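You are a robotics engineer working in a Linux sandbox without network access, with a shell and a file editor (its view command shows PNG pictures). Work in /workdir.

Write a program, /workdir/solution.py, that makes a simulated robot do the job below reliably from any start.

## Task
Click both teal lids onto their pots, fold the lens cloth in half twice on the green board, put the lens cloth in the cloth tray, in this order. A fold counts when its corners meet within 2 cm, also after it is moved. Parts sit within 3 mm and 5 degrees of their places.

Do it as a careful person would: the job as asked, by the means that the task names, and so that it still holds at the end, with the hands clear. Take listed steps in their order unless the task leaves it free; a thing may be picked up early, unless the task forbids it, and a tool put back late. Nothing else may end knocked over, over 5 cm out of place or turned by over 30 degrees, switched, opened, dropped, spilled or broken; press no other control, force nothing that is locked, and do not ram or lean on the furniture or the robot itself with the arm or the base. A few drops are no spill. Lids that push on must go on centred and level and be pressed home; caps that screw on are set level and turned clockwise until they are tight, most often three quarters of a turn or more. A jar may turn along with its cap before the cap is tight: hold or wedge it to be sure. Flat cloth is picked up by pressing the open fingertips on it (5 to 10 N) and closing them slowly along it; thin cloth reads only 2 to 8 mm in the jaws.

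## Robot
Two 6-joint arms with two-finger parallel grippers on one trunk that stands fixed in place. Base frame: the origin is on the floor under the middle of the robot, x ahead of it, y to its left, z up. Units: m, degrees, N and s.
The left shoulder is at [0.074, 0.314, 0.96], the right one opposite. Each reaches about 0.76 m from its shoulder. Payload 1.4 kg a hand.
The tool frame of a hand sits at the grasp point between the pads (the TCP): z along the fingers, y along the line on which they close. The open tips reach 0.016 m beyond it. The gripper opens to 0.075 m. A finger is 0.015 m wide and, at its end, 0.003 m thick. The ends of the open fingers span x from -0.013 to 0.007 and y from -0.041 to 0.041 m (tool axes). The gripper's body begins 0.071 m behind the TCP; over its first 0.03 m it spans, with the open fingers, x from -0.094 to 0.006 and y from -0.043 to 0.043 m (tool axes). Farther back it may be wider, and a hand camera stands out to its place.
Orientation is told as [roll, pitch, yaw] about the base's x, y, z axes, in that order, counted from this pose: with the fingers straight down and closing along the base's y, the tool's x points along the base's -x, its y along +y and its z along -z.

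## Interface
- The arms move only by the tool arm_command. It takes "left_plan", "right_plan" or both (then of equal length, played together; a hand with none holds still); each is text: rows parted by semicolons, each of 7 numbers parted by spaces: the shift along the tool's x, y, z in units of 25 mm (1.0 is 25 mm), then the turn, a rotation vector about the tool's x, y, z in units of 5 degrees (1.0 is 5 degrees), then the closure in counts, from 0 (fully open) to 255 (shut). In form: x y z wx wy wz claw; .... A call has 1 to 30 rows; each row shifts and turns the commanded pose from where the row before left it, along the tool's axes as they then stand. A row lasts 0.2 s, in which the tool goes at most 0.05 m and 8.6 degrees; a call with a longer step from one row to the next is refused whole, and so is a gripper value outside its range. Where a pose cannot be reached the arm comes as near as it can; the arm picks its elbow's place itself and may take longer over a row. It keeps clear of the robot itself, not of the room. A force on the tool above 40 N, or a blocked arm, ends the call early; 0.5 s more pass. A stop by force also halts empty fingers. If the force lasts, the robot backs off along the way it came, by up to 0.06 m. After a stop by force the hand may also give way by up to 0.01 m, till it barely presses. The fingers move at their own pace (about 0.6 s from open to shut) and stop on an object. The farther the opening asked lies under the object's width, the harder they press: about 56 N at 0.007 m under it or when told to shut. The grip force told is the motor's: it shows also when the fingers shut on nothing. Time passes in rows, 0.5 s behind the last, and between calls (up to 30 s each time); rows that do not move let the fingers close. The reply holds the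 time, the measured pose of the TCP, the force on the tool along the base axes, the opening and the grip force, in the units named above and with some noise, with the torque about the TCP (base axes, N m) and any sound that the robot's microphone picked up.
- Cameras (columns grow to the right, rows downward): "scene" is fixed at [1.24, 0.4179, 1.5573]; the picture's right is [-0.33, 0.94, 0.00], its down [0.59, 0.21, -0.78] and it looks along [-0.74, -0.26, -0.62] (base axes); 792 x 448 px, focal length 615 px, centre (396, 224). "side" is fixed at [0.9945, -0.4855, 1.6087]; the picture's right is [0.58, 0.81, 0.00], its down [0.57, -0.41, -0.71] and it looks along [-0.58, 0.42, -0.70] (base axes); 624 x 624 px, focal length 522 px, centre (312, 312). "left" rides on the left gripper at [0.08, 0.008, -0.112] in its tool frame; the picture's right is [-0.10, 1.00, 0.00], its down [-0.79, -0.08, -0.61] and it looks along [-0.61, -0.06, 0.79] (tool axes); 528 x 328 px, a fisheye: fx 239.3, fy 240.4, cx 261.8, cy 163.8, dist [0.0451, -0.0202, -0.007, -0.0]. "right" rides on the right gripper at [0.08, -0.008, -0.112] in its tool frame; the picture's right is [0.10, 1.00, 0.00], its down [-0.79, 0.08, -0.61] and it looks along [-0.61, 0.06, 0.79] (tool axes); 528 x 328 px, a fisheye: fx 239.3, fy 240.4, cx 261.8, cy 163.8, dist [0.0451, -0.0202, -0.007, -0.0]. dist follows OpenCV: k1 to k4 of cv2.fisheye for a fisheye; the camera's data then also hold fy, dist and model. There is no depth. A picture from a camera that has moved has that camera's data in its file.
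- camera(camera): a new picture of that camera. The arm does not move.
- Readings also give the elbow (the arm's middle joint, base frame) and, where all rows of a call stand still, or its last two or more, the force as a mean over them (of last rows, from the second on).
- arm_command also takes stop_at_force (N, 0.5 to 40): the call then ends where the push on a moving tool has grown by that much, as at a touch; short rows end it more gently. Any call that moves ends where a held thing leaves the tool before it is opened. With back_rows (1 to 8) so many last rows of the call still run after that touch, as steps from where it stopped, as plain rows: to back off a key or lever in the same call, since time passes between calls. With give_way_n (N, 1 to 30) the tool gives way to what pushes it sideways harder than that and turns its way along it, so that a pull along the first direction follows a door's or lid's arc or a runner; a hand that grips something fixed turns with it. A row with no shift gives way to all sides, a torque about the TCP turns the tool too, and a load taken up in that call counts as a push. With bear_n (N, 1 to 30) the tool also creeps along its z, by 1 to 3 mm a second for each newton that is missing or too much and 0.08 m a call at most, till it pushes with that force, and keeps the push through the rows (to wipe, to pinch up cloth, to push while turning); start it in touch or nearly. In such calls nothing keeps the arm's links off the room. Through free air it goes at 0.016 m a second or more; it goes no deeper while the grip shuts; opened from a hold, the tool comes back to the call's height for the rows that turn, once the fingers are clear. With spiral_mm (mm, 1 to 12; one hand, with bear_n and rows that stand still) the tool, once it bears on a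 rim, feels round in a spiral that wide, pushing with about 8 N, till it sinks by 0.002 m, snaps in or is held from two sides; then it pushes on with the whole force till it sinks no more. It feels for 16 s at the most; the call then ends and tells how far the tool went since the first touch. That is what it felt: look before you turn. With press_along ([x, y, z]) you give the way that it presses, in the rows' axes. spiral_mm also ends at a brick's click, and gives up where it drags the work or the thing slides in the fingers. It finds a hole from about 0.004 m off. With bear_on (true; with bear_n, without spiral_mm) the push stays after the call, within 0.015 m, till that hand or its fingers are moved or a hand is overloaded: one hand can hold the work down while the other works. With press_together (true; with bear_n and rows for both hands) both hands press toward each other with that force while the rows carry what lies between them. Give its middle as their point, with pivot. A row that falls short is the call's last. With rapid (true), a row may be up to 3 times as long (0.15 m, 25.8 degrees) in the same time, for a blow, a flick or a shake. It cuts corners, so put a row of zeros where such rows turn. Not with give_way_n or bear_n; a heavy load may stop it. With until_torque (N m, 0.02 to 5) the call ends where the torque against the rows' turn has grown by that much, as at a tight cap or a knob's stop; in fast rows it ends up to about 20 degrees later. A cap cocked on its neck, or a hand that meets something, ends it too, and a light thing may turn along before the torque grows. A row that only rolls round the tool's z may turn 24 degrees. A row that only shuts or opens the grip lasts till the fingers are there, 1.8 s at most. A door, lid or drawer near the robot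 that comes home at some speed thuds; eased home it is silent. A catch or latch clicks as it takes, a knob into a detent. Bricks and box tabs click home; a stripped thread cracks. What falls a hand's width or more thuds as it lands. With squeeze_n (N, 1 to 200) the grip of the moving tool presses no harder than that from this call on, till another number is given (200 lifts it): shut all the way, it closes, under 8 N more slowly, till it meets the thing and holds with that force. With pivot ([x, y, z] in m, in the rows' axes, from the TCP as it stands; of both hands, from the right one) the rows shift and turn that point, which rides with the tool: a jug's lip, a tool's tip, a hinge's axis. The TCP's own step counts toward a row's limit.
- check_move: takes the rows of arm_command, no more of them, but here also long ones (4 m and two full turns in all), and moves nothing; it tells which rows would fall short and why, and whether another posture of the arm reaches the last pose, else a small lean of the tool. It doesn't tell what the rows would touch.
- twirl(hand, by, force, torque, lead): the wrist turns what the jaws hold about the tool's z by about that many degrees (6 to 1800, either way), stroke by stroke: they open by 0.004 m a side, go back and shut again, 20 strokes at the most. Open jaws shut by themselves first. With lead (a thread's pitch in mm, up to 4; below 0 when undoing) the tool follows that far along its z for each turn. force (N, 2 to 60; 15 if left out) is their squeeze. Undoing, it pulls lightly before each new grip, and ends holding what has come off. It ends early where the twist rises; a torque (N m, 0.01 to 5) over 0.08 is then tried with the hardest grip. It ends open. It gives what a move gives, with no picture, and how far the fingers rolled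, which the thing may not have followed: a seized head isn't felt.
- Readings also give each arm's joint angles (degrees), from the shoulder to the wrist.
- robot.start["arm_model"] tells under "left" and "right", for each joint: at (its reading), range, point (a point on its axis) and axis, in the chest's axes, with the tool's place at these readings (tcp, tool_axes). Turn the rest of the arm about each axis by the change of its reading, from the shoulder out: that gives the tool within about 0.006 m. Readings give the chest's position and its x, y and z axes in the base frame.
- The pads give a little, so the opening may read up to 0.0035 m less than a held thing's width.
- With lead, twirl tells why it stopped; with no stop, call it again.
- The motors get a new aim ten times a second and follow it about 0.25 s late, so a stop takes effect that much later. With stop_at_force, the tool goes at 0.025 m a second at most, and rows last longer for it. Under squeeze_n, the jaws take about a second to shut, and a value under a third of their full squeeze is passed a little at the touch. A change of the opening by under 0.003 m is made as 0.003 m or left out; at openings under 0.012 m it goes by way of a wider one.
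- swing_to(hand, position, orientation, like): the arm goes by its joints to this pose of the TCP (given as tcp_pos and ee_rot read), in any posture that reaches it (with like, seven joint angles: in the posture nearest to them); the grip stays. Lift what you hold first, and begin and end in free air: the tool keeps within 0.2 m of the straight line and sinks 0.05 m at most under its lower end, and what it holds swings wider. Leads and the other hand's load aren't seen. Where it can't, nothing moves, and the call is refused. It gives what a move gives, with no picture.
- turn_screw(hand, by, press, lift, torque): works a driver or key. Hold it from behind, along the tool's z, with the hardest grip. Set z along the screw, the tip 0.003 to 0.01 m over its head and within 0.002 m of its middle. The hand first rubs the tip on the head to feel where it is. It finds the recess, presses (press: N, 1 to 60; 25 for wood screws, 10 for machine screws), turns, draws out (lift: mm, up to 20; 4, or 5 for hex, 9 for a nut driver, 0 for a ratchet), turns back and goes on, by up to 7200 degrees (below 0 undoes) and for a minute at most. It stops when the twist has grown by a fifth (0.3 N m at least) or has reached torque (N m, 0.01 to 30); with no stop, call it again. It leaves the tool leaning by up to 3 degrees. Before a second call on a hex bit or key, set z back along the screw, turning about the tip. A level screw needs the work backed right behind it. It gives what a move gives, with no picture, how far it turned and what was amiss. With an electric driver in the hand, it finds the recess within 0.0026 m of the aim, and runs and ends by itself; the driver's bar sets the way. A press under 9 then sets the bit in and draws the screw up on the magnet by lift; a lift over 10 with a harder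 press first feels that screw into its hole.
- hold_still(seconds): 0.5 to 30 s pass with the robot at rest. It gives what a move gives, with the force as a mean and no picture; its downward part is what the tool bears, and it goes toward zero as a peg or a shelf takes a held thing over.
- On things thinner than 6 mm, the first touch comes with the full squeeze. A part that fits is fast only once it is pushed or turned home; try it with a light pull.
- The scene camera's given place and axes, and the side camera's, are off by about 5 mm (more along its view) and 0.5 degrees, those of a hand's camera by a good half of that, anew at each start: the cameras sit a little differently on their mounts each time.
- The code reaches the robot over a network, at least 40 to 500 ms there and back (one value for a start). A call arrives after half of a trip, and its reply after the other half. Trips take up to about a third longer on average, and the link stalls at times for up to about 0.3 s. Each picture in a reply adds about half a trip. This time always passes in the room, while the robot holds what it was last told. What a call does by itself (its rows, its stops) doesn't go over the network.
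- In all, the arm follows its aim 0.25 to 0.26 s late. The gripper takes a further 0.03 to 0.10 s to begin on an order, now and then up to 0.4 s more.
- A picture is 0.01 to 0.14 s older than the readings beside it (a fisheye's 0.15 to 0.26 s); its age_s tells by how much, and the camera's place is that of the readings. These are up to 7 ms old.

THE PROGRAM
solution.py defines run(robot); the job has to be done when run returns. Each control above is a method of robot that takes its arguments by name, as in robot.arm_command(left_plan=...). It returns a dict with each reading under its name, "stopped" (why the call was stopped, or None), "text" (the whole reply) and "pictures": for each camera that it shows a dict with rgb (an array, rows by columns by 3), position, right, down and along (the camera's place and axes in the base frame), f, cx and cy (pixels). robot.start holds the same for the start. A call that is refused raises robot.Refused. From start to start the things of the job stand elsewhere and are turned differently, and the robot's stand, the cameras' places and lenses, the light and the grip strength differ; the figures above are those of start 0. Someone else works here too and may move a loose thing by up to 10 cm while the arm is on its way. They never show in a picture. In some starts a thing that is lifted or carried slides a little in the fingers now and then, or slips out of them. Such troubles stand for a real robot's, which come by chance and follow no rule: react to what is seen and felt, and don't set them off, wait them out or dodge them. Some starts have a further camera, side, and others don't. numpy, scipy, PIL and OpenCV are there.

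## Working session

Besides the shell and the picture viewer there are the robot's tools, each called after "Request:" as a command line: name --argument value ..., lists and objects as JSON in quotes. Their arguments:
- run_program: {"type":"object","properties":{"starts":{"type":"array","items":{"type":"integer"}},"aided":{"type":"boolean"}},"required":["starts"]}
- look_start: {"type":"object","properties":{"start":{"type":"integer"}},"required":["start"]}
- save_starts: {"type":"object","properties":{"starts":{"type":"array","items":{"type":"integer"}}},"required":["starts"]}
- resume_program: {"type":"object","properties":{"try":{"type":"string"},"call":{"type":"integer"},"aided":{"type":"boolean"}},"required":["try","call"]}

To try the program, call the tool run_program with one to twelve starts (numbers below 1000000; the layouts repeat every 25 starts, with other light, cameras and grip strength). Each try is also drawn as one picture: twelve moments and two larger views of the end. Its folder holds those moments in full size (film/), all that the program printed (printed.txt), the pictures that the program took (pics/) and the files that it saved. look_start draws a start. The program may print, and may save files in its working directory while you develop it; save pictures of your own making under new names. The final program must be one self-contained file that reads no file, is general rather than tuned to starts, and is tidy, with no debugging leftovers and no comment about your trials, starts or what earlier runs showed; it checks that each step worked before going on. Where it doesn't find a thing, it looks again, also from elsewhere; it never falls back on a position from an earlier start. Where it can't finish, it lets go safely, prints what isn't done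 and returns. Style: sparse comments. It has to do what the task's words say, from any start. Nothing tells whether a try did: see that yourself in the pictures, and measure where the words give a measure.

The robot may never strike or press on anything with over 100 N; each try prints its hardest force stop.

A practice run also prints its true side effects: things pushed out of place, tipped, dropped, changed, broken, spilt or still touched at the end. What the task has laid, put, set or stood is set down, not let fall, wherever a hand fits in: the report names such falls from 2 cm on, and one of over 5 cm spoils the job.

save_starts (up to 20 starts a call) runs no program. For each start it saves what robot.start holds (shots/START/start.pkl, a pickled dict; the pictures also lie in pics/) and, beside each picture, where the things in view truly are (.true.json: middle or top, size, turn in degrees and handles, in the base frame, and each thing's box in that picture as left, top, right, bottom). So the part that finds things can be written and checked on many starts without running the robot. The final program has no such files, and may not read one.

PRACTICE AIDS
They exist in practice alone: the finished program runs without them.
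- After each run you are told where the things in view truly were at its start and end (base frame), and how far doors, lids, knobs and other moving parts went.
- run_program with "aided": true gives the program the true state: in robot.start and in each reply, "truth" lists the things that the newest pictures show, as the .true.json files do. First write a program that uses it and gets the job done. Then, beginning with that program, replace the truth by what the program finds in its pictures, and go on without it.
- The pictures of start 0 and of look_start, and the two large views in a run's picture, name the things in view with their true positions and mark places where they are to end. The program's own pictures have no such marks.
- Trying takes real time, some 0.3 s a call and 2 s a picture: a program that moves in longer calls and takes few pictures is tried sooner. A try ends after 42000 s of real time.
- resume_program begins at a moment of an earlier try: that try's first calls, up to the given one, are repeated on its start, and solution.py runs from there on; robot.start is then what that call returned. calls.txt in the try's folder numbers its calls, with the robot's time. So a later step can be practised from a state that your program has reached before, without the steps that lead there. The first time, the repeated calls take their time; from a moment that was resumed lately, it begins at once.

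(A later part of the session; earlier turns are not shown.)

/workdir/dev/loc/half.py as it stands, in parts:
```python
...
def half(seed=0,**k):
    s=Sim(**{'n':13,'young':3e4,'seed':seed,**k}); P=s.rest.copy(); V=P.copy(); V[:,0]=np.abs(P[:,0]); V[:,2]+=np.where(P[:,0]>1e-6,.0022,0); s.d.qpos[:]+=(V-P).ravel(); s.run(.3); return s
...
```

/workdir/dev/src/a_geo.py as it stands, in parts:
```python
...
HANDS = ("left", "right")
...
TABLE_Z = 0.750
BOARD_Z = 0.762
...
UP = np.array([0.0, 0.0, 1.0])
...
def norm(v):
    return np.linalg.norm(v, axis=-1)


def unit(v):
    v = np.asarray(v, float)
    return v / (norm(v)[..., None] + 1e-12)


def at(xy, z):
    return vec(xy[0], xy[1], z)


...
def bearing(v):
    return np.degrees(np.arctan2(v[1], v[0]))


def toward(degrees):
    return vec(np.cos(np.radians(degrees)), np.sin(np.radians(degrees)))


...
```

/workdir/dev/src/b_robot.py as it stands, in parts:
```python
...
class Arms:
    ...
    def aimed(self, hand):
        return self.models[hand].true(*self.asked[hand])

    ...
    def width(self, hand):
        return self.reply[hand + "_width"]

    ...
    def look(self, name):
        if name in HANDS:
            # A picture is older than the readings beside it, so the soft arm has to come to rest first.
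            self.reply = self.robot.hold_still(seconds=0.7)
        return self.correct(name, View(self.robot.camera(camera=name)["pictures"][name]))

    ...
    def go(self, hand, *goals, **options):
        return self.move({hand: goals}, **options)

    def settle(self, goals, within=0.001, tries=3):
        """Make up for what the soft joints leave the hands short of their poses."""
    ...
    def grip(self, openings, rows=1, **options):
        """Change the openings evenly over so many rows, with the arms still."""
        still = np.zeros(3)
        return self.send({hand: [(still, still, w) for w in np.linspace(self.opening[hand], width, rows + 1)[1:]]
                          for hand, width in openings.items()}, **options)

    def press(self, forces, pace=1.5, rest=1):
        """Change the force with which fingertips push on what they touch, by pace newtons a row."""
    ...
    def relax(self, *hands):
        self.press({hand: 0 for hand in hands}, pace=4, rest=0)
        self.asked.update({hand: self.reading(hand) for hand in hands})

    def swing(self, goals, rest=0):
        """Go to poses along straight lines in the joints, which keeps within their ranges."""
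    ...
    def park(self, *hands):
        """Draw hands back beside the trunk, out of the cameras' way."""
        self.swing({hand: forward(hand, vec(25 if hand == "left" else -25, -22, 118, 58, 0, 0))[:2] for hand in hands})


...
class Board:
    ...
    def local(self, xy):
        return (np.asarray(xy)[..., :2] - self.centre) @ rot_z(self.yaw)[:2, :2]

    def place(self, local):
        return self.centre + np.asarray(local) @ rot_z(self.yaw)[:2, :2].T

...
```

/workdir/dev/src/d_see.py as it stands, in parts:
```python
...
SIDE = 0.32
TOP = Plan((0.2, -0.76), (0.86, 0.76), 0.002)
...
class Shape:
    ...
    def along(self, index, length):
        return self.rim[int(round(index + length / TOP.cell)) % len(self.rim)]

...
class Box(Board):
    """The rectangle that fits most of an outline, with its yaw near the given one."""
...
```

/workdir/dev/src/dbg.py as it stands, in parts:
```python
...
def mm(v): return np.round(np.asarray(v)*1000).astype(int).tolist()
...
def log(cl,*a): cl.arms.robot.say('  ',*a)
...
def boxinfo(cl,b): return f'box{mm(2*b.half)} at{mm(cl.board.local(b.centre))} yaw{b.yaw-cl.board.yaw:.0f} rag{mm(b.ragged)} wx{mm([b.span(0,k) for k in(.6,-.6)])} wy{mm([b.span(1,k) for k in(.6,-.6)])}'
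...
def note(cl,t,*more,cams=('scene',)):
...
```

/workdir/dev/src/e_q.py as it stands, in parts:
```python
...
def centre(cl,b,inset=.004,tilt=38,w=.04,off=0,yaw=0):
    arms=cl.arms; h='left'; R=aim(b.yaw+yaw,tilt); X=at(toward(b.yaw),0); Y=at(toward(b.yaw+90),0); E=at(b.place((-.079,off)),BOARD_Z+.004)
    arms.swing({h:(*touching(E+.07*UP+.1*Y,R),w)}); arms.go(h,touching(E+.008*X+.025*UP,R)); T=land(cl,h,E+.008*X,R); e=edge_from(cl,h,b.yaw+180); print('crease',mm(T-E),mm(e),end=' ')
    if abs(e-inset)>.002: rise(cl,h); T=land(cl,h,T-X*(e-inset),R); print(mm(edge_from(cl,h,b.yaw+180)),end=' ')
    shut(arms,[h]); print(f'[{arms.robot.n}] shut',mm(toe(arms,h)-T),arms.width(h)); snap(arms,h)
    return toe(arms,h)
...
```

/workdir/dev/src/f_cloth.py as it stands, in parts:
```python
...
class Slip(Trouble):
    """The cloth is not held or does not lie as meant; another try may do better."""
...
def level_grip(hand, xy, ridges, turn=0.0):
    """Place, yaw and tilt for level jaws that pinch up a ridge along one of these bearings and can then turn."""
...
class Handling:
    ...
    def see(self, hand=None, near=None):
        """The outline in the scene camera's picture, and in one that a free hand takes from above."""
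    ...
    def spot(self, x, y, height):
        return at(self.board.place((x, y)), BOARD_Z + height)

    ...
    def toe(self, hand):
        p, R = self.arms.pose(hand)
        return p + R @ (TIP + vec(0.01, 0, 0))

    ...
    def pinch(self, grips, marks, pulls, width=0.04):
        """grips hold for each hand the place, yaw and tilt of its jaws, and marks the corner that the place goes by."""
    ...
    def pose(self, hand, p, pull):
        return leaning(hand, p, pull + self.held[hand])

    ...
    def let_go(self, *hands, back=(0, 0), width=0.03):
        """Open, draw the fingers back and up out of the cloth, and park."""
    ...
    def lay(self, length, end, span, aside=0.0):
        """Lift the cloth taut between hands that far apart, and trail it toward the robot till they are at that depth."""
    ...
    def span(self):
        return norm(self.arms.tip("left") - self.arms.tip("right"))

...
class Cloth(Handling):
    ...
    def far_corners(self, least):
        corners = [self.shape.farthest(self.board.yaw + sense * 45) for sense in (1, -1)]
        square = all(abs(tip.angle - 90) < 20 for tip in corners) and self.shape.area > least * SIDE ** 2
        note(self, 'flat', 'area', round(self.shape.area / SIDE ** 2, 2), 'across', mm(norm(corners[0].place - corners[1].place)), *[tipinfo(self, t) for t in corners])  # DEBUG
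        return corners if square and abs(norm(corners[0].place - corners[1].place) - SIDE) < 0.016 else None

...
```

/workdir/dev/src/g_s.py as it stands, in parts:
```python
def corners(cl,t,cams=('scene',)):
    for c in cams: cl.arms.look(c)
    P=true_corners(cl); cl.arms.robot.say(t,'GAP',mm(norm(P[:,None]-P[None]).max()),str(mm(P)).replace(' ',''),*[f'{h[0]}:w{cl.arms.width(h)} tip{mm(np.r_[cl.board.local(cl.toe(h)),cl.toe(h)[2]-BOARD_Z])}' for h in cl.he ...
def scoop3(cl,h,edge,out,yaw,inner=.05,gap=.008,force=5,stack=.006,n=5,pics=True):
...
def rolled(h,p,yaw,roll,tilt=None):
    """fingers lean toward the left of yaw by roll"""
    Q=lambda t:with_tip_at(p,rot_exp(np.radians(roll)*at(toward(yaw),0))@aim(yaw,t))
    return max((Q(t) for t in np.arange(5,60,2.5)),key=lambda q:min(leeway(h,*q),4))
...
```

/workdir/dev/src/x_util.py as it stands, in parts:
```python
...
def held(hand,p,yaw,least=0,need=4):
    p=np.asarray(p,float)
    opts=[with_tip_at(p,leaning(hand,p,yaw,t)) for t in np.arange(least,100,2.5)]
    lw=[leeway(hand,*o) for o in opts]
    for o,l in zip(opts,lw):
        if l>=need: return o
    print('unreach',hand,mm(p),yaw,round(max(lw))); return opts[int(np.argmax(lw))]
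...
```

View /workdir/dev/s1.png

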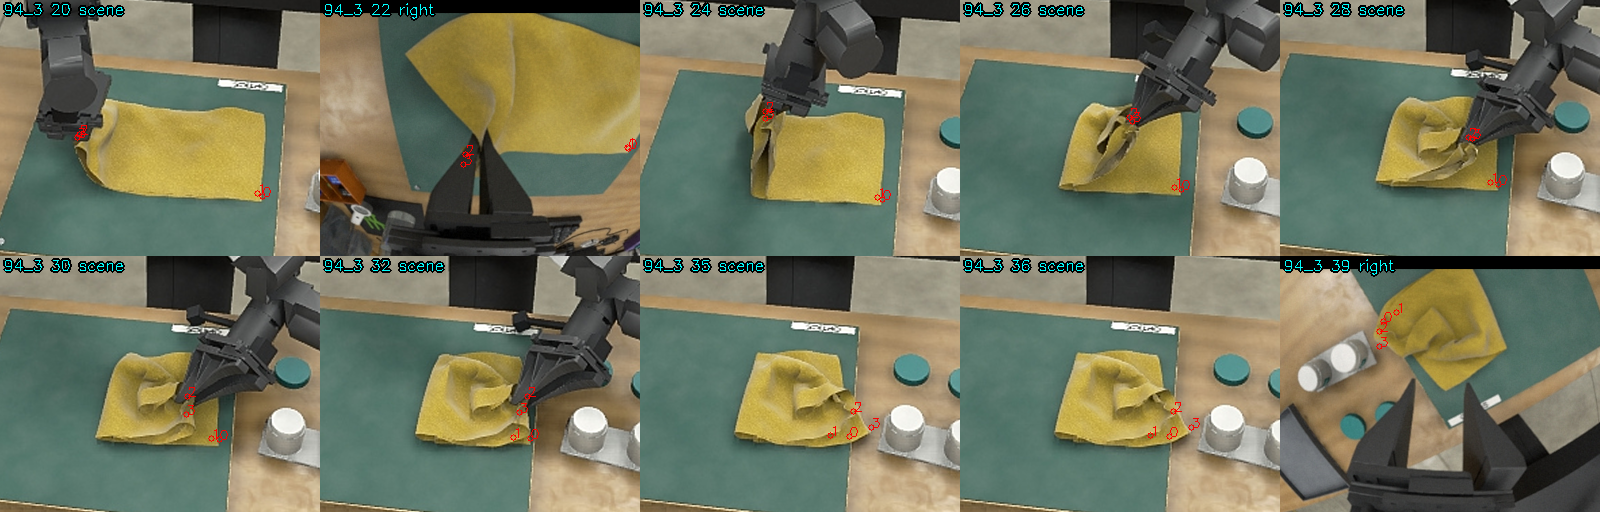

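```bash
cd /workdir/dev; cat >> src/g_s.py <<'E'
def drape2(cl,h,s,yaw,end,length=.15,run=.22,roll=30):
    """s=+1 trails to the left"""
    a=cl.arms; here=cl.toe(h); way=s*at(toward(cl.board.yaw+90),0); Y=cl.board.yaw
    start=end-run*way+length*UP
    a.go(h,*(rolled(h,at(here,BOARD_Z+z)-way*k,yaw,0) for z,k in((.04,.01),(.11,.03),(.19,.05))),rolled(h,at(start,BOARD_Z+.19),Y,0),step=.03,rest=3); corners(cl,'hang')
    a.go(h,rolled(h,start,Y,0),*[rolled(h,start+(end-start)*t,Y,-s*roll*t) for t in(.25,.5,.75,1)],step=.03,rest=1); corners(cl,'laid')
    a.grip({h:.012},3); corners(cl,'open',()); del cl.held[h]; back=-a.aimed(h)[1][:,2]
    a.go(h,rolled(h,end+.02*back,Y,-s*roll),(*rolled(h,end+.04*back,Y,-s*roll),.03),step=.01); a.go(h,(*rolled(h,end+.04*back+.06*UP,Y,-s*roll/2),.045),step=.02); a.park(h); corners(cl,'done')
def redo(cl,h,s,inner=.05,dx=0,**k):
    b=Box(cl.see(h).rim,cl.board.yaw); note(cl,'quarter',boxinfo(cl,b))
    scoop3(cl,h,b.place((dx,s*b.half[1])),b.yaw+90*s,b.yaw,inner,pics=False,stack=.009,**k); cl.arms.look(h)
    drape2(cl,h,s,b.yaw,cl.spot(max(-.04,.42-cl.board.centre[0]),s*.04,.012))
def up(cl,h):
    a=cl.arms; p,R=a.aimed(h); a.go(h,(p-.03*R[:,2],R,.014),(p-.05*R[:,2]+.05*UP,R,.04),step=.015); a.park(h)
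E
./x 'up(cl,"right"); redo(cl,"right",-1); redo(cl,"right",-1); cl.see("right")' g_s.py
```

```text
built
```

Request:
resume_program --try "094_start3" --call 132 --aided true

```text
start 3: the program ran to its end; ended at 360 s after 63 calls; force stops 0; side effects: none; picture: runs/095_start3/film.png
truly, at the start (base frame, m): lens pad holder middle [0.497, 0.203, 0.774], turned -100.0 degrees; teal lid middle [0.386, 0.254, 0.756], turned -82.0 degrees; teal lid middle [0.368, 0.176, 0.756], turned -77.0 degrees; lens cloth middle [0.407, -0.404, 0.773], its own corners [[0.504, -0.349, 0.755], [0.487, -0.452, 0.751], [0.443, -0.432, 0.76], [0.308, -0.344, 0.751]], 25% lying open; green board top [0.461, -0.084, 0.762], turned -91.0 degrees; cloth tray top [0.391, 0.478, 0.754], turned -93.0 degrees; cloth tray middle [0.391, 0.478, 0.76], turned -93.0 degrees; green board middle [0.461, -0.084, 0.756], turned -91.0 degrees; memory chip middle [0.604, 0.594, 0.757], turned -90.0 degrees; microchip middle [0.604, 0.646, 0.757], turned -90.0 degrees
truly, at the end (base frame, m): lens pad holder middle [0.497, 0.203, 0.774], turned -100.0 degrees; teal lid middle [0.386, 0.254, 0.756], turned -82.0 degrees; teal lid middle [0.368, 0.176, 0.756], turned -77.0 degrees; lens cloth middle [0.403, -0.033, 0.779], its own corners [[0.452, 0.086, 0.763], [0.449, 0.029, 0.774], [0.512, -0.076, 0.763], [0.401, 0.064, 0.767]], 26% lying open; green board top [0.461, -0.083, 0.762], turned -91.0 degrees; cloth tray top [0.391, 0.478, 0.754], turned -93.0 degrees; green board middle [0.461, -0.083, 0.756], turned -91.0 degrees; cloth tray middle [0.391, 0.478, 0.76], turned -93.0 degrees
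```

```bash
cd /workdir/dev; head -3 ../runs/094_start3/calls.txt | cut -c1-150; tail -2 ../runs/094_start3/calls.txt | cut -c1-150; cat ../runs/095_start3/notes.txt; W=.45 PX=400 python3 v.py crop 5 320 95_3:1-90
```

```text
1 2.5 s arm_command
2 2.8 s camera
3 3.3 s camera
155 270.6 s check_move
156 270.9 s check_move
[6] t263 quarter box[160, 160] at[-19, 78] yaw4 rag4 wx[162, 156] wy[162, 153] GAP 47 rel[[16,8],[15,-3],[-14,-15],[-17,9]] open 0.25 top 36
[20] t286    scoop [[6,0,9],(4,8,0.0489),(9,7,0.04),(11,6,0.0321),(8,6,0.0205),(7,6,0.0135),(-2,6,0.0088),(0.0087,32.5)]
[24] t292 hang GAP 123 [[45,153,1],[30,193,39],[-19,217,84],[25,168,1]] r:w0.0088 tip[-49, 183, 178]
[26] t296 laid GAP 140 [[6,169,1],[29,88,7],[53,55,2],[-48,150,12]] r:w0.0018 tip[-46, -33, 12]
[27] t298 open GAP 142 [[6,169,1],[29,89,7],[54,54,2],[-48,152,11]] r:w0.0121 tip[-47, -34, 11]
[31] t304 done GAP 142 [[6,169,1],[29,91,9],[53,53,3],[-48,151,11]]
[35] t312 quarter box[134, 212] at[-40, 48] yaw11 rag15 wx[117, 135] wy[213, 174] GAP 142 rel[[-4,53],[19,-25],[43,-63],[-58,35]] open 0.27 top 58
[48] t333    scoop [[8,1,8],(4,7,0.0489),(10,6,0.04),(13,5,0.0289),(13,5,0.0205),(-1,5,0.0108),(-3,6,0.0021),(0.0021,54.1)]
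[52] t339 hang GAP 205 [[1,168,1],[41,178,50],[57,205,178],[-37,161,1]] r:w0.0021 tip[-51, 186, 183]
[54] t344 laid GAP 173 [[-11,168,1],[-16,112,14],[52,14,1],[-63,143,5]] r:w0.0021 tip[-48, -35, 11]
[55] t345 open GAP 175 [[-11,168,1],[-13,112,12],[52,14,1],[-62,146,5]] r:w0.0123 tip[-49, -35, 9]
[59] t351 done GAP 179 [[-11,169,1],[-13,112,12],[51,8,1],[-62,146,5]]
```

View /workdir/dev/s1.png

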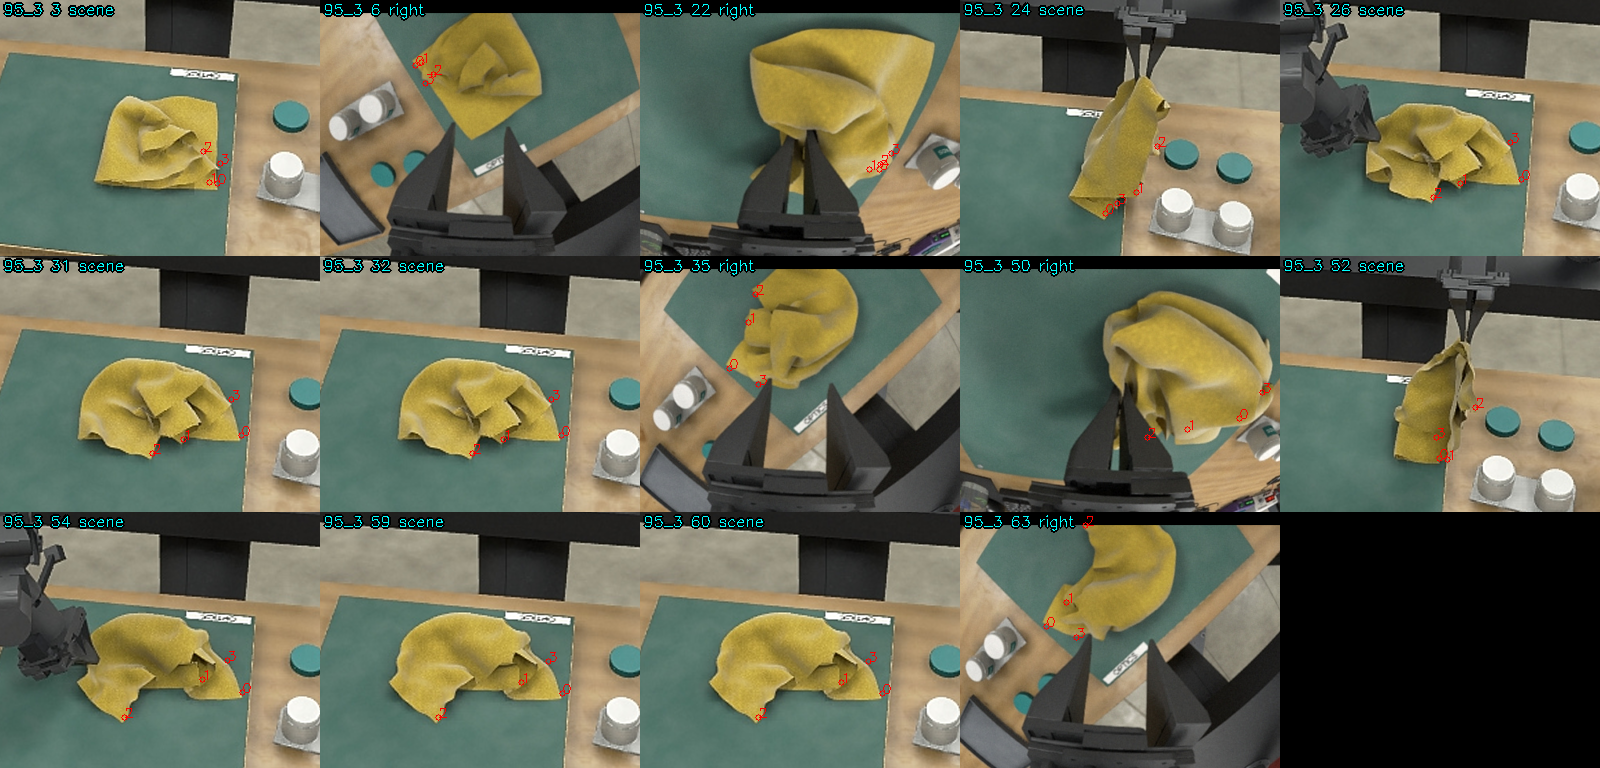

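```bash
cd /workdir/dev; cat >> src/g_s.py <<'E'
def halve2(cl,aside,crease=.41):
    shape, corners, middles = cl.see(), cl.far_corners(0.72), {}
    if not corners: raise Slip("the cloth did not spread flat")
    corners = dict(zip(HANDS, corners))
    for (hand, tip), sense in zip(corners.items(), (1, -1)):
        rim = [shape.along(tip.index, sense * length) for length in np.arange(0.1, 0.3, TOP.cell)]
        middles[hand] = min(rim, key=lambda p: abs(norm(p - tip.place) - SIDE / 2))
    line = middles["left"] - middles["right"]; way = bearing(line)
    cl.pinch({hand: level_grip(hand, middles[hand] - sense * 0.023 * unit(line), [way], cl.board.yaw + 90 - way) for hand, sense in zip(HANDS, (1, -1))}, {hand: tip.place for hand, tip in corners.items()},{"left": way + 180, "right": way}, 0.045)
    cl.lay(0.14, np.clip(crease - cl.board.centre[0], -0.135, -0.02), cl.span() + 0.008,aside)
    cl.let_go(*HANDS, back=-0.04 * toward(cl.board.yaw), width=0.018)
def faces(cl,h,s,x,roll=45,w=.03,pics=True):
    a=cl.arms; B=cl.board
    def low(out,z,o):
        p=at(B.place((x,s*(B.half[1]+out))),TABLE_Z+z); P,R=rolled(h,p,B.yaw,-s*roll); c=R[:,1]*np.sign(R[2,1]); return P+c*o/2,R,o
    a.swing({h:low(.04,.09,w)}); a.go(h,low(.04,.02,w),rest=1); a.settle({h:low(.04,.015,w)},.001,2); a.go(h,low(.04,.003,w),step=.006); a.press({h:-2*UP}); z=(a.pose(h)[0]-low(.04,0,w)[0])[2]; pics and a.look(h); a.relax(h)
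    a.go(h,low(.04,z+.003,w),low(.002,z+.003,w),step=.008,rest=1); a.settle({h:low(.002,z+.003,w)},.001,2); pics and a.look(h); e=mm(a.pose(h)[0]-low(.002,z+.003,w)[0])
    a.go(h,low(.002,z+.011,w),low(.002,z+.012,.02),low(.002,z+.012,.012),step=.005,rest=1); pics and a.look(h)
    a.go(h,low(.002,z+.012,0),step=.005,rest=3); a.grip({h:0},squeeze_n=200); cl.held[h]=0.; pics and a.look(h); log(cl,'faces z',mm(z),e,a.width(h))
def flip2(cl,h='right',s=-1,dx=0,roll=45,back=45):
    a=cl.arms; B=cl.board
    b=Box(cl.see(h).rim,B.yaw); note(cl,'half',boxinfo(cl,b)); E=B.local(b.place((dx,s*b.half[1]))); log(cl,'overhang',mm(s*E[1]-B.half[1]))
    faces(cl,h,s,E[0],roll); dx,r=b.local(cl.toe(h)); r=abs(b.local(a.tip(h))[1]); dx=b.local(a.tip(h))[0]
    pt=lambda t,r=r,z=0:at(b.place((dx,s*r*np.cos(np.radians(t)))),BOARD_Z+z+r*np.sin(np.radians(t)))
    P=lambda t,**k:rolled(h,pt(t,**k),b.yaw,-s*np.interp(t,[0,45,135,180],[roll,roll,-back,-back]))
    for name,ts in(('lift',(15,35)),('top',(60,90)),('over',(115,140)),('laid',(160,175))):
        a.go(h,*[P(t) for t in ts],step=.02,rest=1); corners(cl,name)
    a.grip({h:.012},3); corners(cl,'open'); del cl.held[h]
    a.go(h,P(180,r=r+.03,z=.02),step=.01); corners(cl,'out')
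    a.go(h,(*P(180,r=r+.04,z=.08),.04),step=.02); a.park(h); corners(cl,'done'); b=Box(cl.see(h).rim,B.yaw); note(cl,'quarter',boxinfo(cl,b))
E
./x 'halve2(cl,-.038); flip2(cl)' g_s.py
```

```text
built
```

Request:
resume_program --try "086_start3" --call 80 --aided true

```text
start 3: the program ran to its end; ended at 261 s after 64 calls; force stops 0; side effects: none; picture: runs/096_start3/film.png
truly, at the start (base frame, m): lens pad holder middle [0.497, 0.203, 0.774], turned -100.0 degrees; teal lid middle [0.386, 0.254, 0.756], turned -82.0 degrees; teal lid middle [0.368, 0.176, 0.756], turned -77.0 degrees; lens cloth middle [0.407, -0.404, 0.773], its own corners [[0.504, -0.349, 0.755], [0.487, -0.452, 0.751], [0.443, -0.432, 0.76], [0.308, -0.344, 0.751]], 25% lying open; green board top [0.461, -0.084, 0.762], turned -91.0 degrees; cloth tray top [0.391, 0.478, 0.754], turned -93.0 degrees; cloth tray middle [0.391, 0.478, 0.76], turned -93.0 degrees; green board middle [0.461, -0.084, 0.756], turned -91.0 degrees; memory chip middle [0.604, 0.594, 0.757], turned -90.0 degrees; microchip middle [0.604, 0.646, 0.757], turned -90.0 degrees
truly, at the end (base frame, m): lens pad holder middle [0.497, 0.203, 0.774], turned -100.0 degrees; teal lid middle [0.386, 0.254, 0.756], turned -82.0 degrees; teal lid middle [0.368, 0.176, 0.756], turned -77.0 degrees; lens cloth middle [0.461, -0.042, 0.771], its own corners [[0.534, 0.044, 0.763], [0.485, 0.02, 0.763], [0.536, 0.025, 0.764], [0.518, 0.043, 0.766]], 25% lying open; green board top [0.461, -0.084, 0.762], turned -91.0 degrees; cloth tray top [0.391, 0.478, 0.754], turned -93.0 degrees; green board middle [0.461, -0.084, 0.756], turned -91.0 degrees; cloth tray middle [0.391, 0.478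, 0.76], turned -93.0 degrees; cordless keyboard middle [0.795, -0.075, 0.764], turned -92.0 degrees
```

```bash
cd /workdir/dev; cat ../runs/096_start3/notes.txt; W=.45 PX=400 python3 v.py crop 5 320 96_3:20-90
```

```text
[1] t157 flat area 0.78 across 310 tip[44, 172] a85 runs[176, 318] c0:3 tip[69, -137] a83 runs[318, 232] c3:4 [[41, 172], [-141, 143], [-155, -151], [65, -135]] open 0.74 top 23
[15] t179    pinch l yaw -86 tilt 0.0 shift [-5, -5] off [-2, 0, 7] w 0.0023
[15] t179    pinch r yaw 94 tilt 0.0 shift [-3, 1] off [3, -1, 5] w 0.0018
[17] t184 hung span 253 251 [-1.  1. -0.] [[196, 114], [161, 85], [151, -179], [169, -187]] open 0.15 top 181 l:w0.0023 r:w0.0018
[25] t203 half box[159, 314] at[3, -40] yaw3 rag6 wx[159, 160] wy[321, 310] pairs [-48, -19, 0] [-2, -6, 0] span 303 open 0.48 top 30
[25] t203    overhang 17
[45] t231    faces z 5 [-1, 2, -2] 0.002
[47] t233 lift GAP 309 [[71,123,1],[23,104,1],[65,-181,37],[65,-183,44]] r:w0.002 tip[-4, -152, 72]
[49] t236 top GAP 236 [[71,123,1],[23,104,1],[65,-72,133],[69,-64,138]] r:w0.002 tip[-10, -40, 136]
[51] t240 over GAP 67 [[71,123,1],[23,104,1],[41,100,56],[41,108,59]] r:w0.002 tip[-12, 61, 86]
[53] t242 laid GAP 52 [[71,123,1],[23,104,1],[65,111,11],[53,123,3]] r:w0.002 tip[-10, 91, 16]
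[55] t244 open GAP 52 [[71,123,1],[23,104,0],[71,107,7],[53,123,3]] r:w0.0116 tip[-9, 90, 14]
[57] t246 out GAP 54 [[71,127,1],[23,104,0],[74,108,4],[53,126,4]]
[60] t252 done GAP 55 [[71,129,1],[23,104,1],[74,110,2],[55,128,4]]
[64] t260 quarter box[159, 159] at[0, 45] yaw5 rag4 wx[159, 158] wy[163, 155] GAP 55 rel[[16,11],[-33,-13],[18,-8],[0,10]] open 0.25 top 28
```

View /workdir/dev/s1.png

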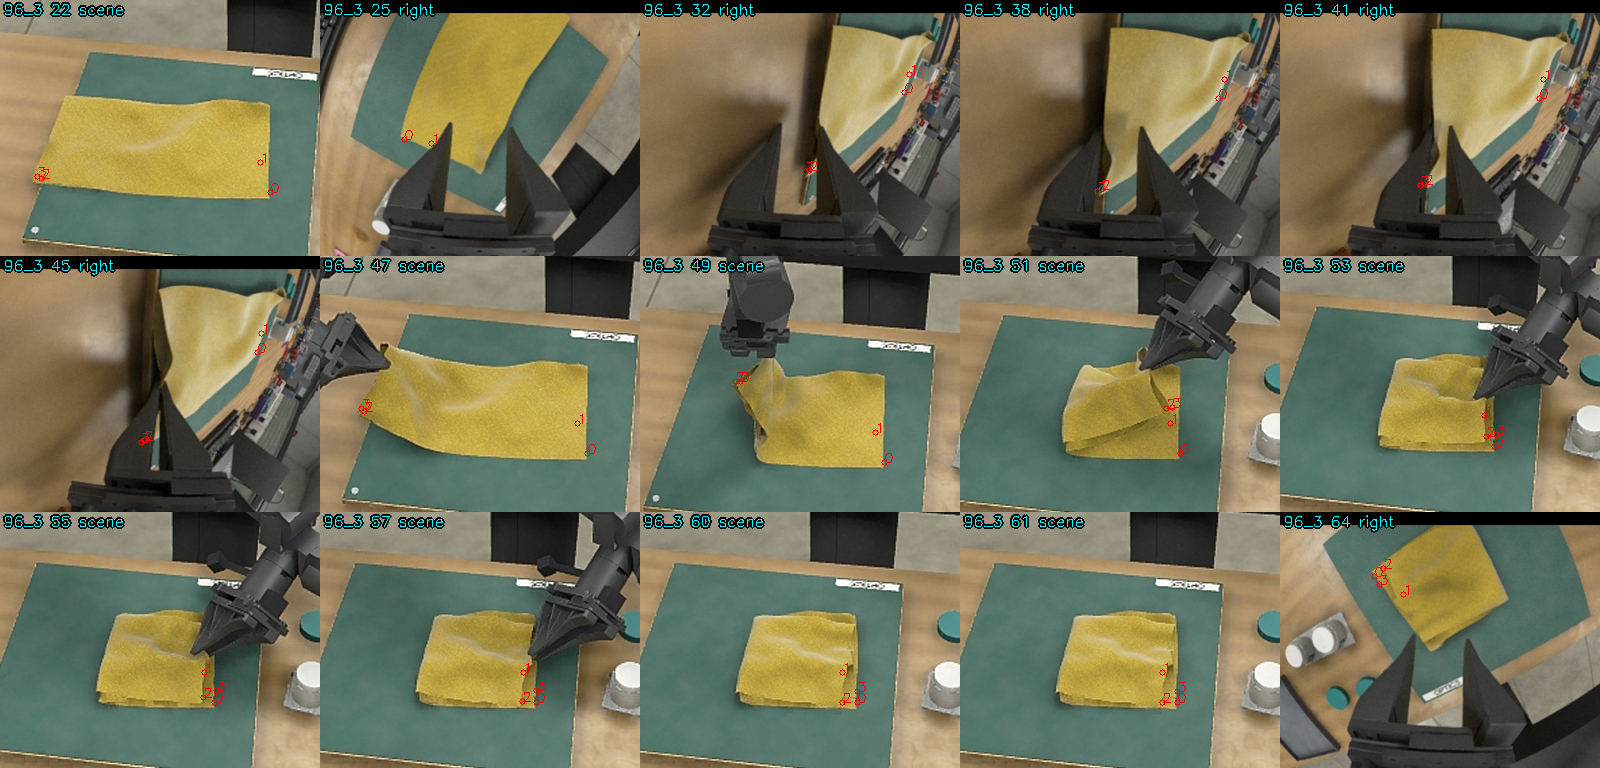

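```bash
cd /workdir/dev; grep -n '^\s*def \|"""' src/f_old.py src/f_old2.py src/e_q_old.py src/e_q.py| cut -c1-170 | head -90; ls ../runs | awk -F_ '{print $1}' | uniq -c | awk '$1>1{printf "%s(%s) ",$2,$1}'
```

```text
src/f_old.py:5:def leaning(hand, p, yaw):
src/f_old.py:6:    """Pose with the fingertips at p and that yaw, leaning outward no more than reach asks."""
src/f_old.py:13:def touching(p, R):
src/f_old.py:14:    """Pose in which the lowest edge of the fingers' ends lies at p."""
src/f_old.py:18:def pinch_aim(hand, p, ridge, turn=0.0):
src/f_old.py:19:    """Axes in reach with level jaws, which pinch up a ridge as near that bearing as can be and can then turn."""
src/f_old.py:32:    """The cloth is not held or does not lie as meant; another try may do better."""
src/f_old.py:36:    """Pinches, carries and lays the cloth. A hand's pull is the bearing along which the cloth leaves it."""
src/f_old.py:40:    def __init__(self, arms, board):
src/f_old.py:44:    def see(self):
src/f_old.py:48:    def spot(self, x, y, height):
src/f_old.py:51:    def holds(self, hand):
src/f_old.py:54:    def pinch(self, targets, width=0.04, force=7):
src/f_old.py:55:        """targets hold for each hand the place, the ridge's bearing, and the pull now and later."""
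src/f_old.py:64:        def above(rise):
src/f_old.py:84:    def check(self):
src/f_old.py:88:    def carry(self, paths, step=0.03, rest=0):
src/f_old.py:89:        """paths hold for each hand a list of the fingertips' places and pulls."""
src/f_old.py:94:    def carry_taut(self, path, span, **options):
src/f_old.py:95:        """Both hands keep span apart; path lists their middle and the bearing from the right to the left one."""
src/f_old.py:99:    def let_go(self, *hands):
src/f_old.py:108:    def pinch_edge(self, shape):
src/f_old.py:109:        """The right hand takes an edge a little way from a corner, so that the cloth will hang askew."""
src/f_old.py:118:    def trail(self):
src/f_old.py:119:        """Hang the cloth from the right hand and draw it over the board; returns the corner that trails."""
src/f_old.py:139:    def lay(self, span, length, end):
src/f_old.py:140:        """Lift the cloth taut between the hands and trail it toward the robot, so that they end at that depth."""
src/f_old.py:151:    def span(self):
src/f_old.py:154:    def spread(self):
src/f_old.py:171:    def halve(self):
src/f_old2.py:5:def leaning(hand, p, yaw, tilt=0.0):
src/f_old2.py:6:    """Pose with the fingertips at p and about that yaw and tilt, leaning outward no more than reach asks."""
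src/f_old2.py:13:def touching(p, R):
src/f_old2.py:14:    """Pose in which the lowest edge of the fingers' ends lies at p."""
src/f_old2.py:18:def level_grip(hand, xy, ridges, turn=0.0, least_tilt=0.0):
src/f_old2.py:19:    """Place, yaw and tilt for level jaws that pinch up a ridge along one of these bearings and can then turn."""
src/f_old2.py:32:    """The cloth is not held or does not lie as meant; another try may do better."""
src/f_old2.py:36:    """Pinches, carries and lays the cloth. A hand's pull is the bearing along which the cloth leaves it."""
src/f_old2.py:38:    def __init__(self, arms, board):
src/f_old2.py:43:    def see(self):
src/f_old2.py:47:    def see_closely(self, hand="left"):
src/f_old2.py:54:    def was_moved(self):
src/f_old2.py:58:    def spot(self, x, y, height):
src/f_old2.py:61:    def holds(self, hand):
src/f_old2.py:64:    def check(self, stopped=None):
src/f_old2.py:68:    def pinch(self, grips, pulls, width=0.04, force=7, keep_tilt=False):
src/f_old2.py:69:        """grips hold for each hand the place, yaw and tilt of its jaws."""
src/f_old2.py:72:        def above(rise):
src/f_old2.py:94:    def pull(self, hand):
src/f_old2.py:97:    def pose(self, hand, p, pull):
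src/f_old2.py:101:    def carry(self, paths, step=0.03, rest=0):
src/f_old2.py:102:        """paths hold for each hand a list of the fingertips' places and pulls."""
src/f_old2.py:106:    def taut(self, path, span):
src/f_old2.py:107:        """Paths that keep both hands span apart; path lists their middle and the bearing from right to left."""
src/f_old2.py:111:    def let_go(self, *hands, back=(0, 0), width=0.03):
src/f_old2.py:112:        """Open, draw the fingers back and up out of the cloth, and park."""
src/f_old2.py:121:    def line(self):
src/f_old2.py:122:        """The hands' middle, the bearing from the right to the left one, and their distance."""
src/f_old2.py:126:    def lay(self, length, end, stretch=0.008, side=0.0):
src/f_old2.py:127:        """Lift the cloth taut between the hands and trail it toward the robot, so that they end at that depth."""
src/f_old2.py:139:    def pinch_corner(self, hand, tip, pull, later):
src/f_old2.py:140:        """A ridge along one of its edges leaves a corner smooth."""
src/f_old2.py:144:    def pinch_edge(self, shape):
src/f_old2.py:145:        """The right hand takes an edge a little way from a corner, so that the cloth will hang askew."""
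src/f_old2.py:155:    def trail(self):
src/f_old2.py:156:        """Hang the cloth from the right hand and draw it over the board; returns the corner that trails."""
src/f_old2.py:175:    def spread(self):
src/f_old2.py:192:    def far_corners(self, shape):
src/f_old2.py:193:        """The far left and far right corners."""
src/f_old2.py:197:    def halve(self):
src/f_old2.py:198:        """Hang the flat cloth from the middles of its sides and lay it down doubled."""
src/f_old2.py:213:    def quarter(self, box):
src/f_old2.py:214:        """Hang the doubled cloth from the middles of its long edges and lay it down toward the left."""
src/f_old2.py:224:        def along(path):
src/e_q_old.py:1:def true_box(cl):
src/e_q_old.py:4:def edge_near(cl,h,point,out,reach=.04):
src/e_q_old.py:8:def scoop(cl,T,force=12,pre=.005,gain=.8,pics=True,gap=.012,last=.014,steps=3):
src/e_q_old.py:9:    """T: hand -> (edge point, outward bearing, inner, yaw, tilt)"""
src/e_q_old.py:31:def vee(cl,pts,span,yaws,tilt=38,**k):
src/e_q_old.py:32:    """pts: (middle, bearing from right to left)"""
src/e_q_old.py:37:def mline(P): return (P['left']+P['right'])/2,bearing(P['left']-P['right'])%360,norm(P['left']-P['right'])
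src/e_q_old.py:38:def orbit(cl,inner=.024,linner=.022,turn=-90,end=-.13,pull=.002,off=0):
src/e_q_old.py:46:def ends(cl,inner=.024,linner=.022,near=.016):
src/e_q_old.py:50:def direct(cl,pull=.002,near=.016,high=.125,land=.016,**k):
src/e_q_old.py:55:def slay(cl,pull=.002,near=.02,**k):
src/e_q_old.py:62:def seen_box(cl):
src/e_q_old.py:64:def rehang(cl,h='right',side=1,go=1,end=.1,inner=.034,tilt=15,H=.18,x=-.05,shake=0,opening=.03,roll=0,pics=1):
src/e_q_old.py:74:def ridge(cl,h,xy,yaw,tilt,width=.045,force=10):
src/e_q_old.py:81:def mid2(cl,turn=-90,twist=0,off=0,inner=.036,inset=.008,pull=.006,H=.18,lw=.045):
src/e_q_old.py:85:    def V(pts,**k):
004(3) 005(3) 008(4) 014(3) 015(2) 022(4) 023(3) 040(4) 041(4) 082(12) 083(2) 084(2) 085(12) 086(12) 
```

```bash
cd /workdir/dev; python3 st.py 'hung|flat|triangle|half' 86 | grep -E '^86_(3|24|23|0|20) ' | cut -c1-210; W=.6 python3 v.py crop 4 400 86_3:68,72,76,80 86_24:165,169,173,177
```

```text
86_0 [90] t189 hung span 370 349 [-1. -1. -0.] [[212, -60], [148, 114], [145, -77], [161, -239]] open 0.26 top 267 r:w0.002 l:w0.002
86_0 [98] t204 triangle tip[55, -90] a85 runs[212, 294] c0:1 dist286 [[54, -90], [-156, 122], [-7, -90], [-184, -268]] open 0.53 top 23 l:w0.002
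86_0 [111] t231 hung span 285 271 [-1. -1. -0.] [[175, -131], [178, 146], [170, 154], [123, -142]] open 0.15 top 341 l:w0.002 r:w0.002
86_0 [113] t235 flat area 0.89 across 322 tip[106, 148] a87 runs[308, 322] c2:4 tip[57, -170] a107 runs[72, 260] c3:11 [[-154, -128], [-152, 158], [103, 147], [66, -163]] open 0.82 top 19 l:w0.002 r:w0.002
86_0 [115] t241 hung span 285 269 [-1. -0. -1.] [[178, -128], [181, 150], [168, 178], [141, -125]] open 0.15 top 330 l:w0.002 r:w0.002
86_0 [117] t245 flat area 0.9 across 319 tip[105, 149] a90 runs[306, 322] c2:3 tip[53, -166] a105 runs[324, 232] c3:7 [[-162, -130], [-152, 156], [103, 147], [59, -162]] open 0.81 top 21 l:w0.002 r:w0.002
86_0 [121] t253 flat area 0.87 across 319 tip[103, 148] a90 runs[308, 322] c2:3 tip[52, -166] a106 runs[324, 228] c3:8 [[-171, -152], [-155, 145], [101, 146], [58, -162]] open 0.83 top 18
86_0 [122] t253 SLIP the cloth did not spread flat [[-171, -152], [-155, 145], [101, 146], [58, -162]] open 0.83 top 18
86_3 [36] t74 hung span 368 347 [-2. -2. -1.] [[116, 22], [138, 206], [182, 3], [162, -191]] open 0.25 top 277 r:w0.002 l:w0.002
86_3 [44] t91 triangle tip[60, 11] a90 runs[300, 312] c2:1 dist254 [[-67, 10], [-134, 206], [61, 11], [-151, -195]] open 0.57 top 43 l:w0.002
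86_3 [75] t144 hung span 248 226 [-0. -1.  1.] [[213, 145], [183, 133], [187, -113], [139, -117]] open 0.15 top 339 l:w0.002 r:w0.0018
86_3 [77] t148 flat area 0.74 across 312 tip[43, 174] a87 runs[182, 318] c0:3 tip[69, -137] a83 runs[320, 224] c3:5 [[42, 172], [-135, 144], [-151, -126], [65, -135]] open 0.7 top 42 l:w0.002 r:w0.0018
86_3 [81] t157 flat area 0.78 across 311 tip[44, 173] a84 runs[178, 316] c0:3 tip[69, -137] a83 runs[318, 232] c3:4 [[41, 172], [-141, 143], [-155, -151], [65, -135]] open 0.74 top 23
86_3 [97] t188 hung span 253 251 [3. 0. 1.] [[168, 149], [139, 125], [115, -142], [135, -148]] open 0.12 top 190 l:w0.0023 r:w0.0018
86_3 [102] t200 half box[163, 311] at[-22, 1] yaw-0 rag7 wx[168, 163] wy[316, 308] pairs [-2, -8, -1] [-1, -2, 0] span 312 open 0.49 top 13
86_20 [58] t113 hung span 370 363 [ 2. -0.  1.] [[94, -63], [169, -228], [100, -14], [127, 171]] open 0.24 top 256 r:w0.0016 l:w0.0016
86_20 [66] t129 triangle tip[18, -48] a132 runs[30, 216] c0:11 dist268 [[27, -42], [-142, -211], [24, -14], [-168, 179]] open 0.41 top 36 l:w0.0016
86_20 [87] t159 hung span 278 252 [-2. -2.  0.] [[179, -139], [129, -156], [153, 150], [165, 147]] open 0.16 top 340 l:w0.0016 r:w0.0016
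86_20 [89] t163 flat area 0.77 across 304 tip[59, 144] a73 runs[210, 22] c2:19 tip[88, -159] a90 runs[250, 276] c1:4 [[-140, -132], [83, -158], [70, 129], [-149, 146]] open 0.74 top 31 l:w0.0016 r:w0.0018
86_20 [91] t169 hung span 284 253 [-3. -2. -1.] [[179, -136], [149, -140], [155, 164], [165, 148]] open 0.15 top 329 l:w0.0016 r:w0.0016
86_20 [93] t173 flat area 0.77 across 318 tip[54, 161] a87 runs[110, 194] c2:18 tip[84, -156] a94 runs[288, 272] c1:3 [[-143, -136], [81, -155], [61, 144], [-153, 145]] open 0.75 top 26 l:w0.0016 r:w0.0016
86_20 [97] t180 flat area 0.84 across 319 tip[56, 161] a90 runs[136, 256] c2:18 tip[84, -157] a88 runs[310, 292] c1:4 [[-177, -139], [80, -155], [61, 144], [-137, 158]] open 0.8 top 20
86_20 [98] t180 SLIP the cloth did not spread flat [[-177, -139], [80, -155], [61, 144], [-137, 158]] open 0.8 top 20
86_20 [202] t404 hung span 370 361 [-3. -0. -1.] [[170, -22], [163, -215], [159, -66], [157, 175]] open 0.16 top 259 r:w0.0018 l:w0.002
86_20 [210] t419 triangle tip[17, -53] a91 runs[294, 236] c0:2 dist270 [[19, -53], [-132, -189], [-3, -72], [-153, 181]] open 0.43 top 33 l:w0.002
86_23 [59] t124 hung span 370 364 [-1.  1. -0.] [[182, -23], [187, -193], [175, -6], [163, 175]] open 0.18 top 258 r:w0.002 l:w0.002
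86_23 [67] t142 triangle tip[48, 3] a90 runs[236, 92] c2:2 dist261 [[24, -45], [-159, -225], [49, 1], [-141, 189]] open 0.46 top 24 l:w0.002
86_23 [80] t168 hung span 270 244 [-0. -3.  1.] [[137, 140], [137, -153], [178, -121], [188, 114]] open 0.11 top 339 l:w0.002 r:w0.002
86_23 [82] t172 flat area 0.73 across 300 tip[25, 136] a26 runs[24, 28] c0:6 tip[90, -156] a79 runs[174, 266] c1:7 [[31, 140], [89, -149], [-154, -127], [-142, 117]] open 0.68 top 30 l:w0.002 r:w0.002
86_23 [84] t178 hung span 273 246 [ 1. -3.  1.] [[119, 144], [171, -145], [179, -120], [182, 116]] open 0.11 top 330 l:w0.002 r:w0.002
86_23 [86] t183 flat area 0.75 across 275 tip[57, 131] a100 runs[204, 212] c0:30 tip[96, -141] a87 runs[186, 272] c1:5 [[62, 101], [96, -136], [-150, -131], [-142, 116]] open 0.68 top 21 l:w0.002 r:w0.002
86_23 [90] t191 flat area 0.76 across 275 tip[56, 132] a103 runs[234, 208] c0:31 tip[96, -141] a88 runs[176, 268] c1:4 [[62, 101], [96, -136], [-151, -145], [-143, 116]] open 0.69 top 40
86_23 [91] t191 SLIP the cloth did not spread flat [[62, 101], [96, -136], [-151, -145], [-143, 116]] open 0.69 top 40
86_23 [130] t264 hung span 370 350 [ 0. -2.  0.] [[176, -193], [164, -15], [116, 178], [179, 11]] open 0.15 top 253 r:w0.0015 l:w0.002
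86_23 [138] t280 triangle tip[30, -1] a109 runs[36, 294] c1:11 dist244 [[-113, -209], [26, -11], [-173, 175], [34, 12]] open 0.46 top 28 l:w0.002
86_23 [150] t300 hung span 253 229 [ 3. -4.  2.] [[140, -151], [156, 120], [146, 142], [187, -114]] open 0.14 top 332 l:w0.0021 r:w0.0022
86_23 [152] t305 flat area 0.74 across 284 tip[75, 111] a94 runs[152, 206] c1:2 tip[39, -170] a82 runs[272, 48] c0:5 [[40, -166], [73, 111], [-164, 133], [-142, -126]] open 0.62 top 36 l:w0.002 r:w0.0022
86_23 [154] t311 hung span 258 230 [-1. -2. -1.] [[164, -143], [156, 91], [147, 145], [190, -112]] open 0.14 top 326 l:w0.0021 r:w0.0022
86_23 [156] t315 flat area 0.78 across 284 tip[57, 89] a72 runs[70, 50] c1:10 tip[41, -194] a121 runs[48, 62] c0:28 [[61, -174], [62, 98], [-166, 132], [-143, -130]] open 0.7 top 28 l:w0.002 r:w0.0022
86_23 [160] t324 flat area 0.8 across 296 tip[66, 103] a77 runs[86, 64] c1:4 tip[44, -193] a116 runs[30, 180] c0:24 [[59, -174], [62, 101], [-210, 135], [-225, -110]] open 0.8 top 16
86_23 [161] t324 SLIP the cloth did not spread flat [[59, -174], [62, 101], [-210, 135], [-225, -110]] open 0.8 top 16
86_24 [44] t98 hung span 342 325 [ 1. -1.  0.] [[170, -13], [150, 188], [207, -17], [193, -132]] open 0.2 top 266 r:w0.0017 l:w0.0017
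86_24 [52] t114 triangle tip[56, -25] a86 runs[262, 250] c2:1 dist267 [[27, -9], [-148, 197], [56, -26], [-113, -194]] open 0.44 top 28 l:w0.0017
86_24 [133] t261 hung span 370 362 [ 1. -0.  1.] [[212, 1], [151, -225], [144, -21], [153, 192]] open 0.28 top 252 r:w0.0016 l:w0.002
86_24 [141] t278 triangle tip[62, -12] a87 runs[260, 304] c0:3 dist277 [[60, -14], [-178, -214], [-21, -4], [-148, 199]] open 0.58 top 24 l:w0.002
86_24 [173] t328 hung span 272 245 [-1. -2.  1.] [[187, -129], [122, -162], [150, 138], [171, 143]] open 0.12 top 338 l:w0.002 r:w0.0019
86_24 [175] t333 flat area 0.62 across 319 tip[96, 147] a87 runs[260, 326] c2:4 tip[72, -171] a89 runs[326, 276] c1:3 [[-157, -143], [73, -168], [94, 144], [-138, 130]] open 0.79 top 28 l:w0.0022 r:w0.0019
86_24 [179] t340 flat area 0.84 across 319 tip[92, 147] a86 runs[296, 324] c2:4 tip[72, -171] a89 runs[324, 278] c1:3 [[-171, -157], [73, -168], [90, 144], [-161, 137]] open 0.83 top 28
86_24 [194] t367 hung span 249 248 [1. 1. 0.] [[92, -150], [108, -144], [116, 160], [89, 157]] open 0.15 top 184 l:w0.0019 r:w0.0022
86_24 [199] t378 half box[160, 338] at[-57, 20] yaw-2 rag5 wx[162, 162] wy[340, 332] pairs [-1, -4, -4] [-1, -6, 0] span 315 open 0.5 top 10
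```

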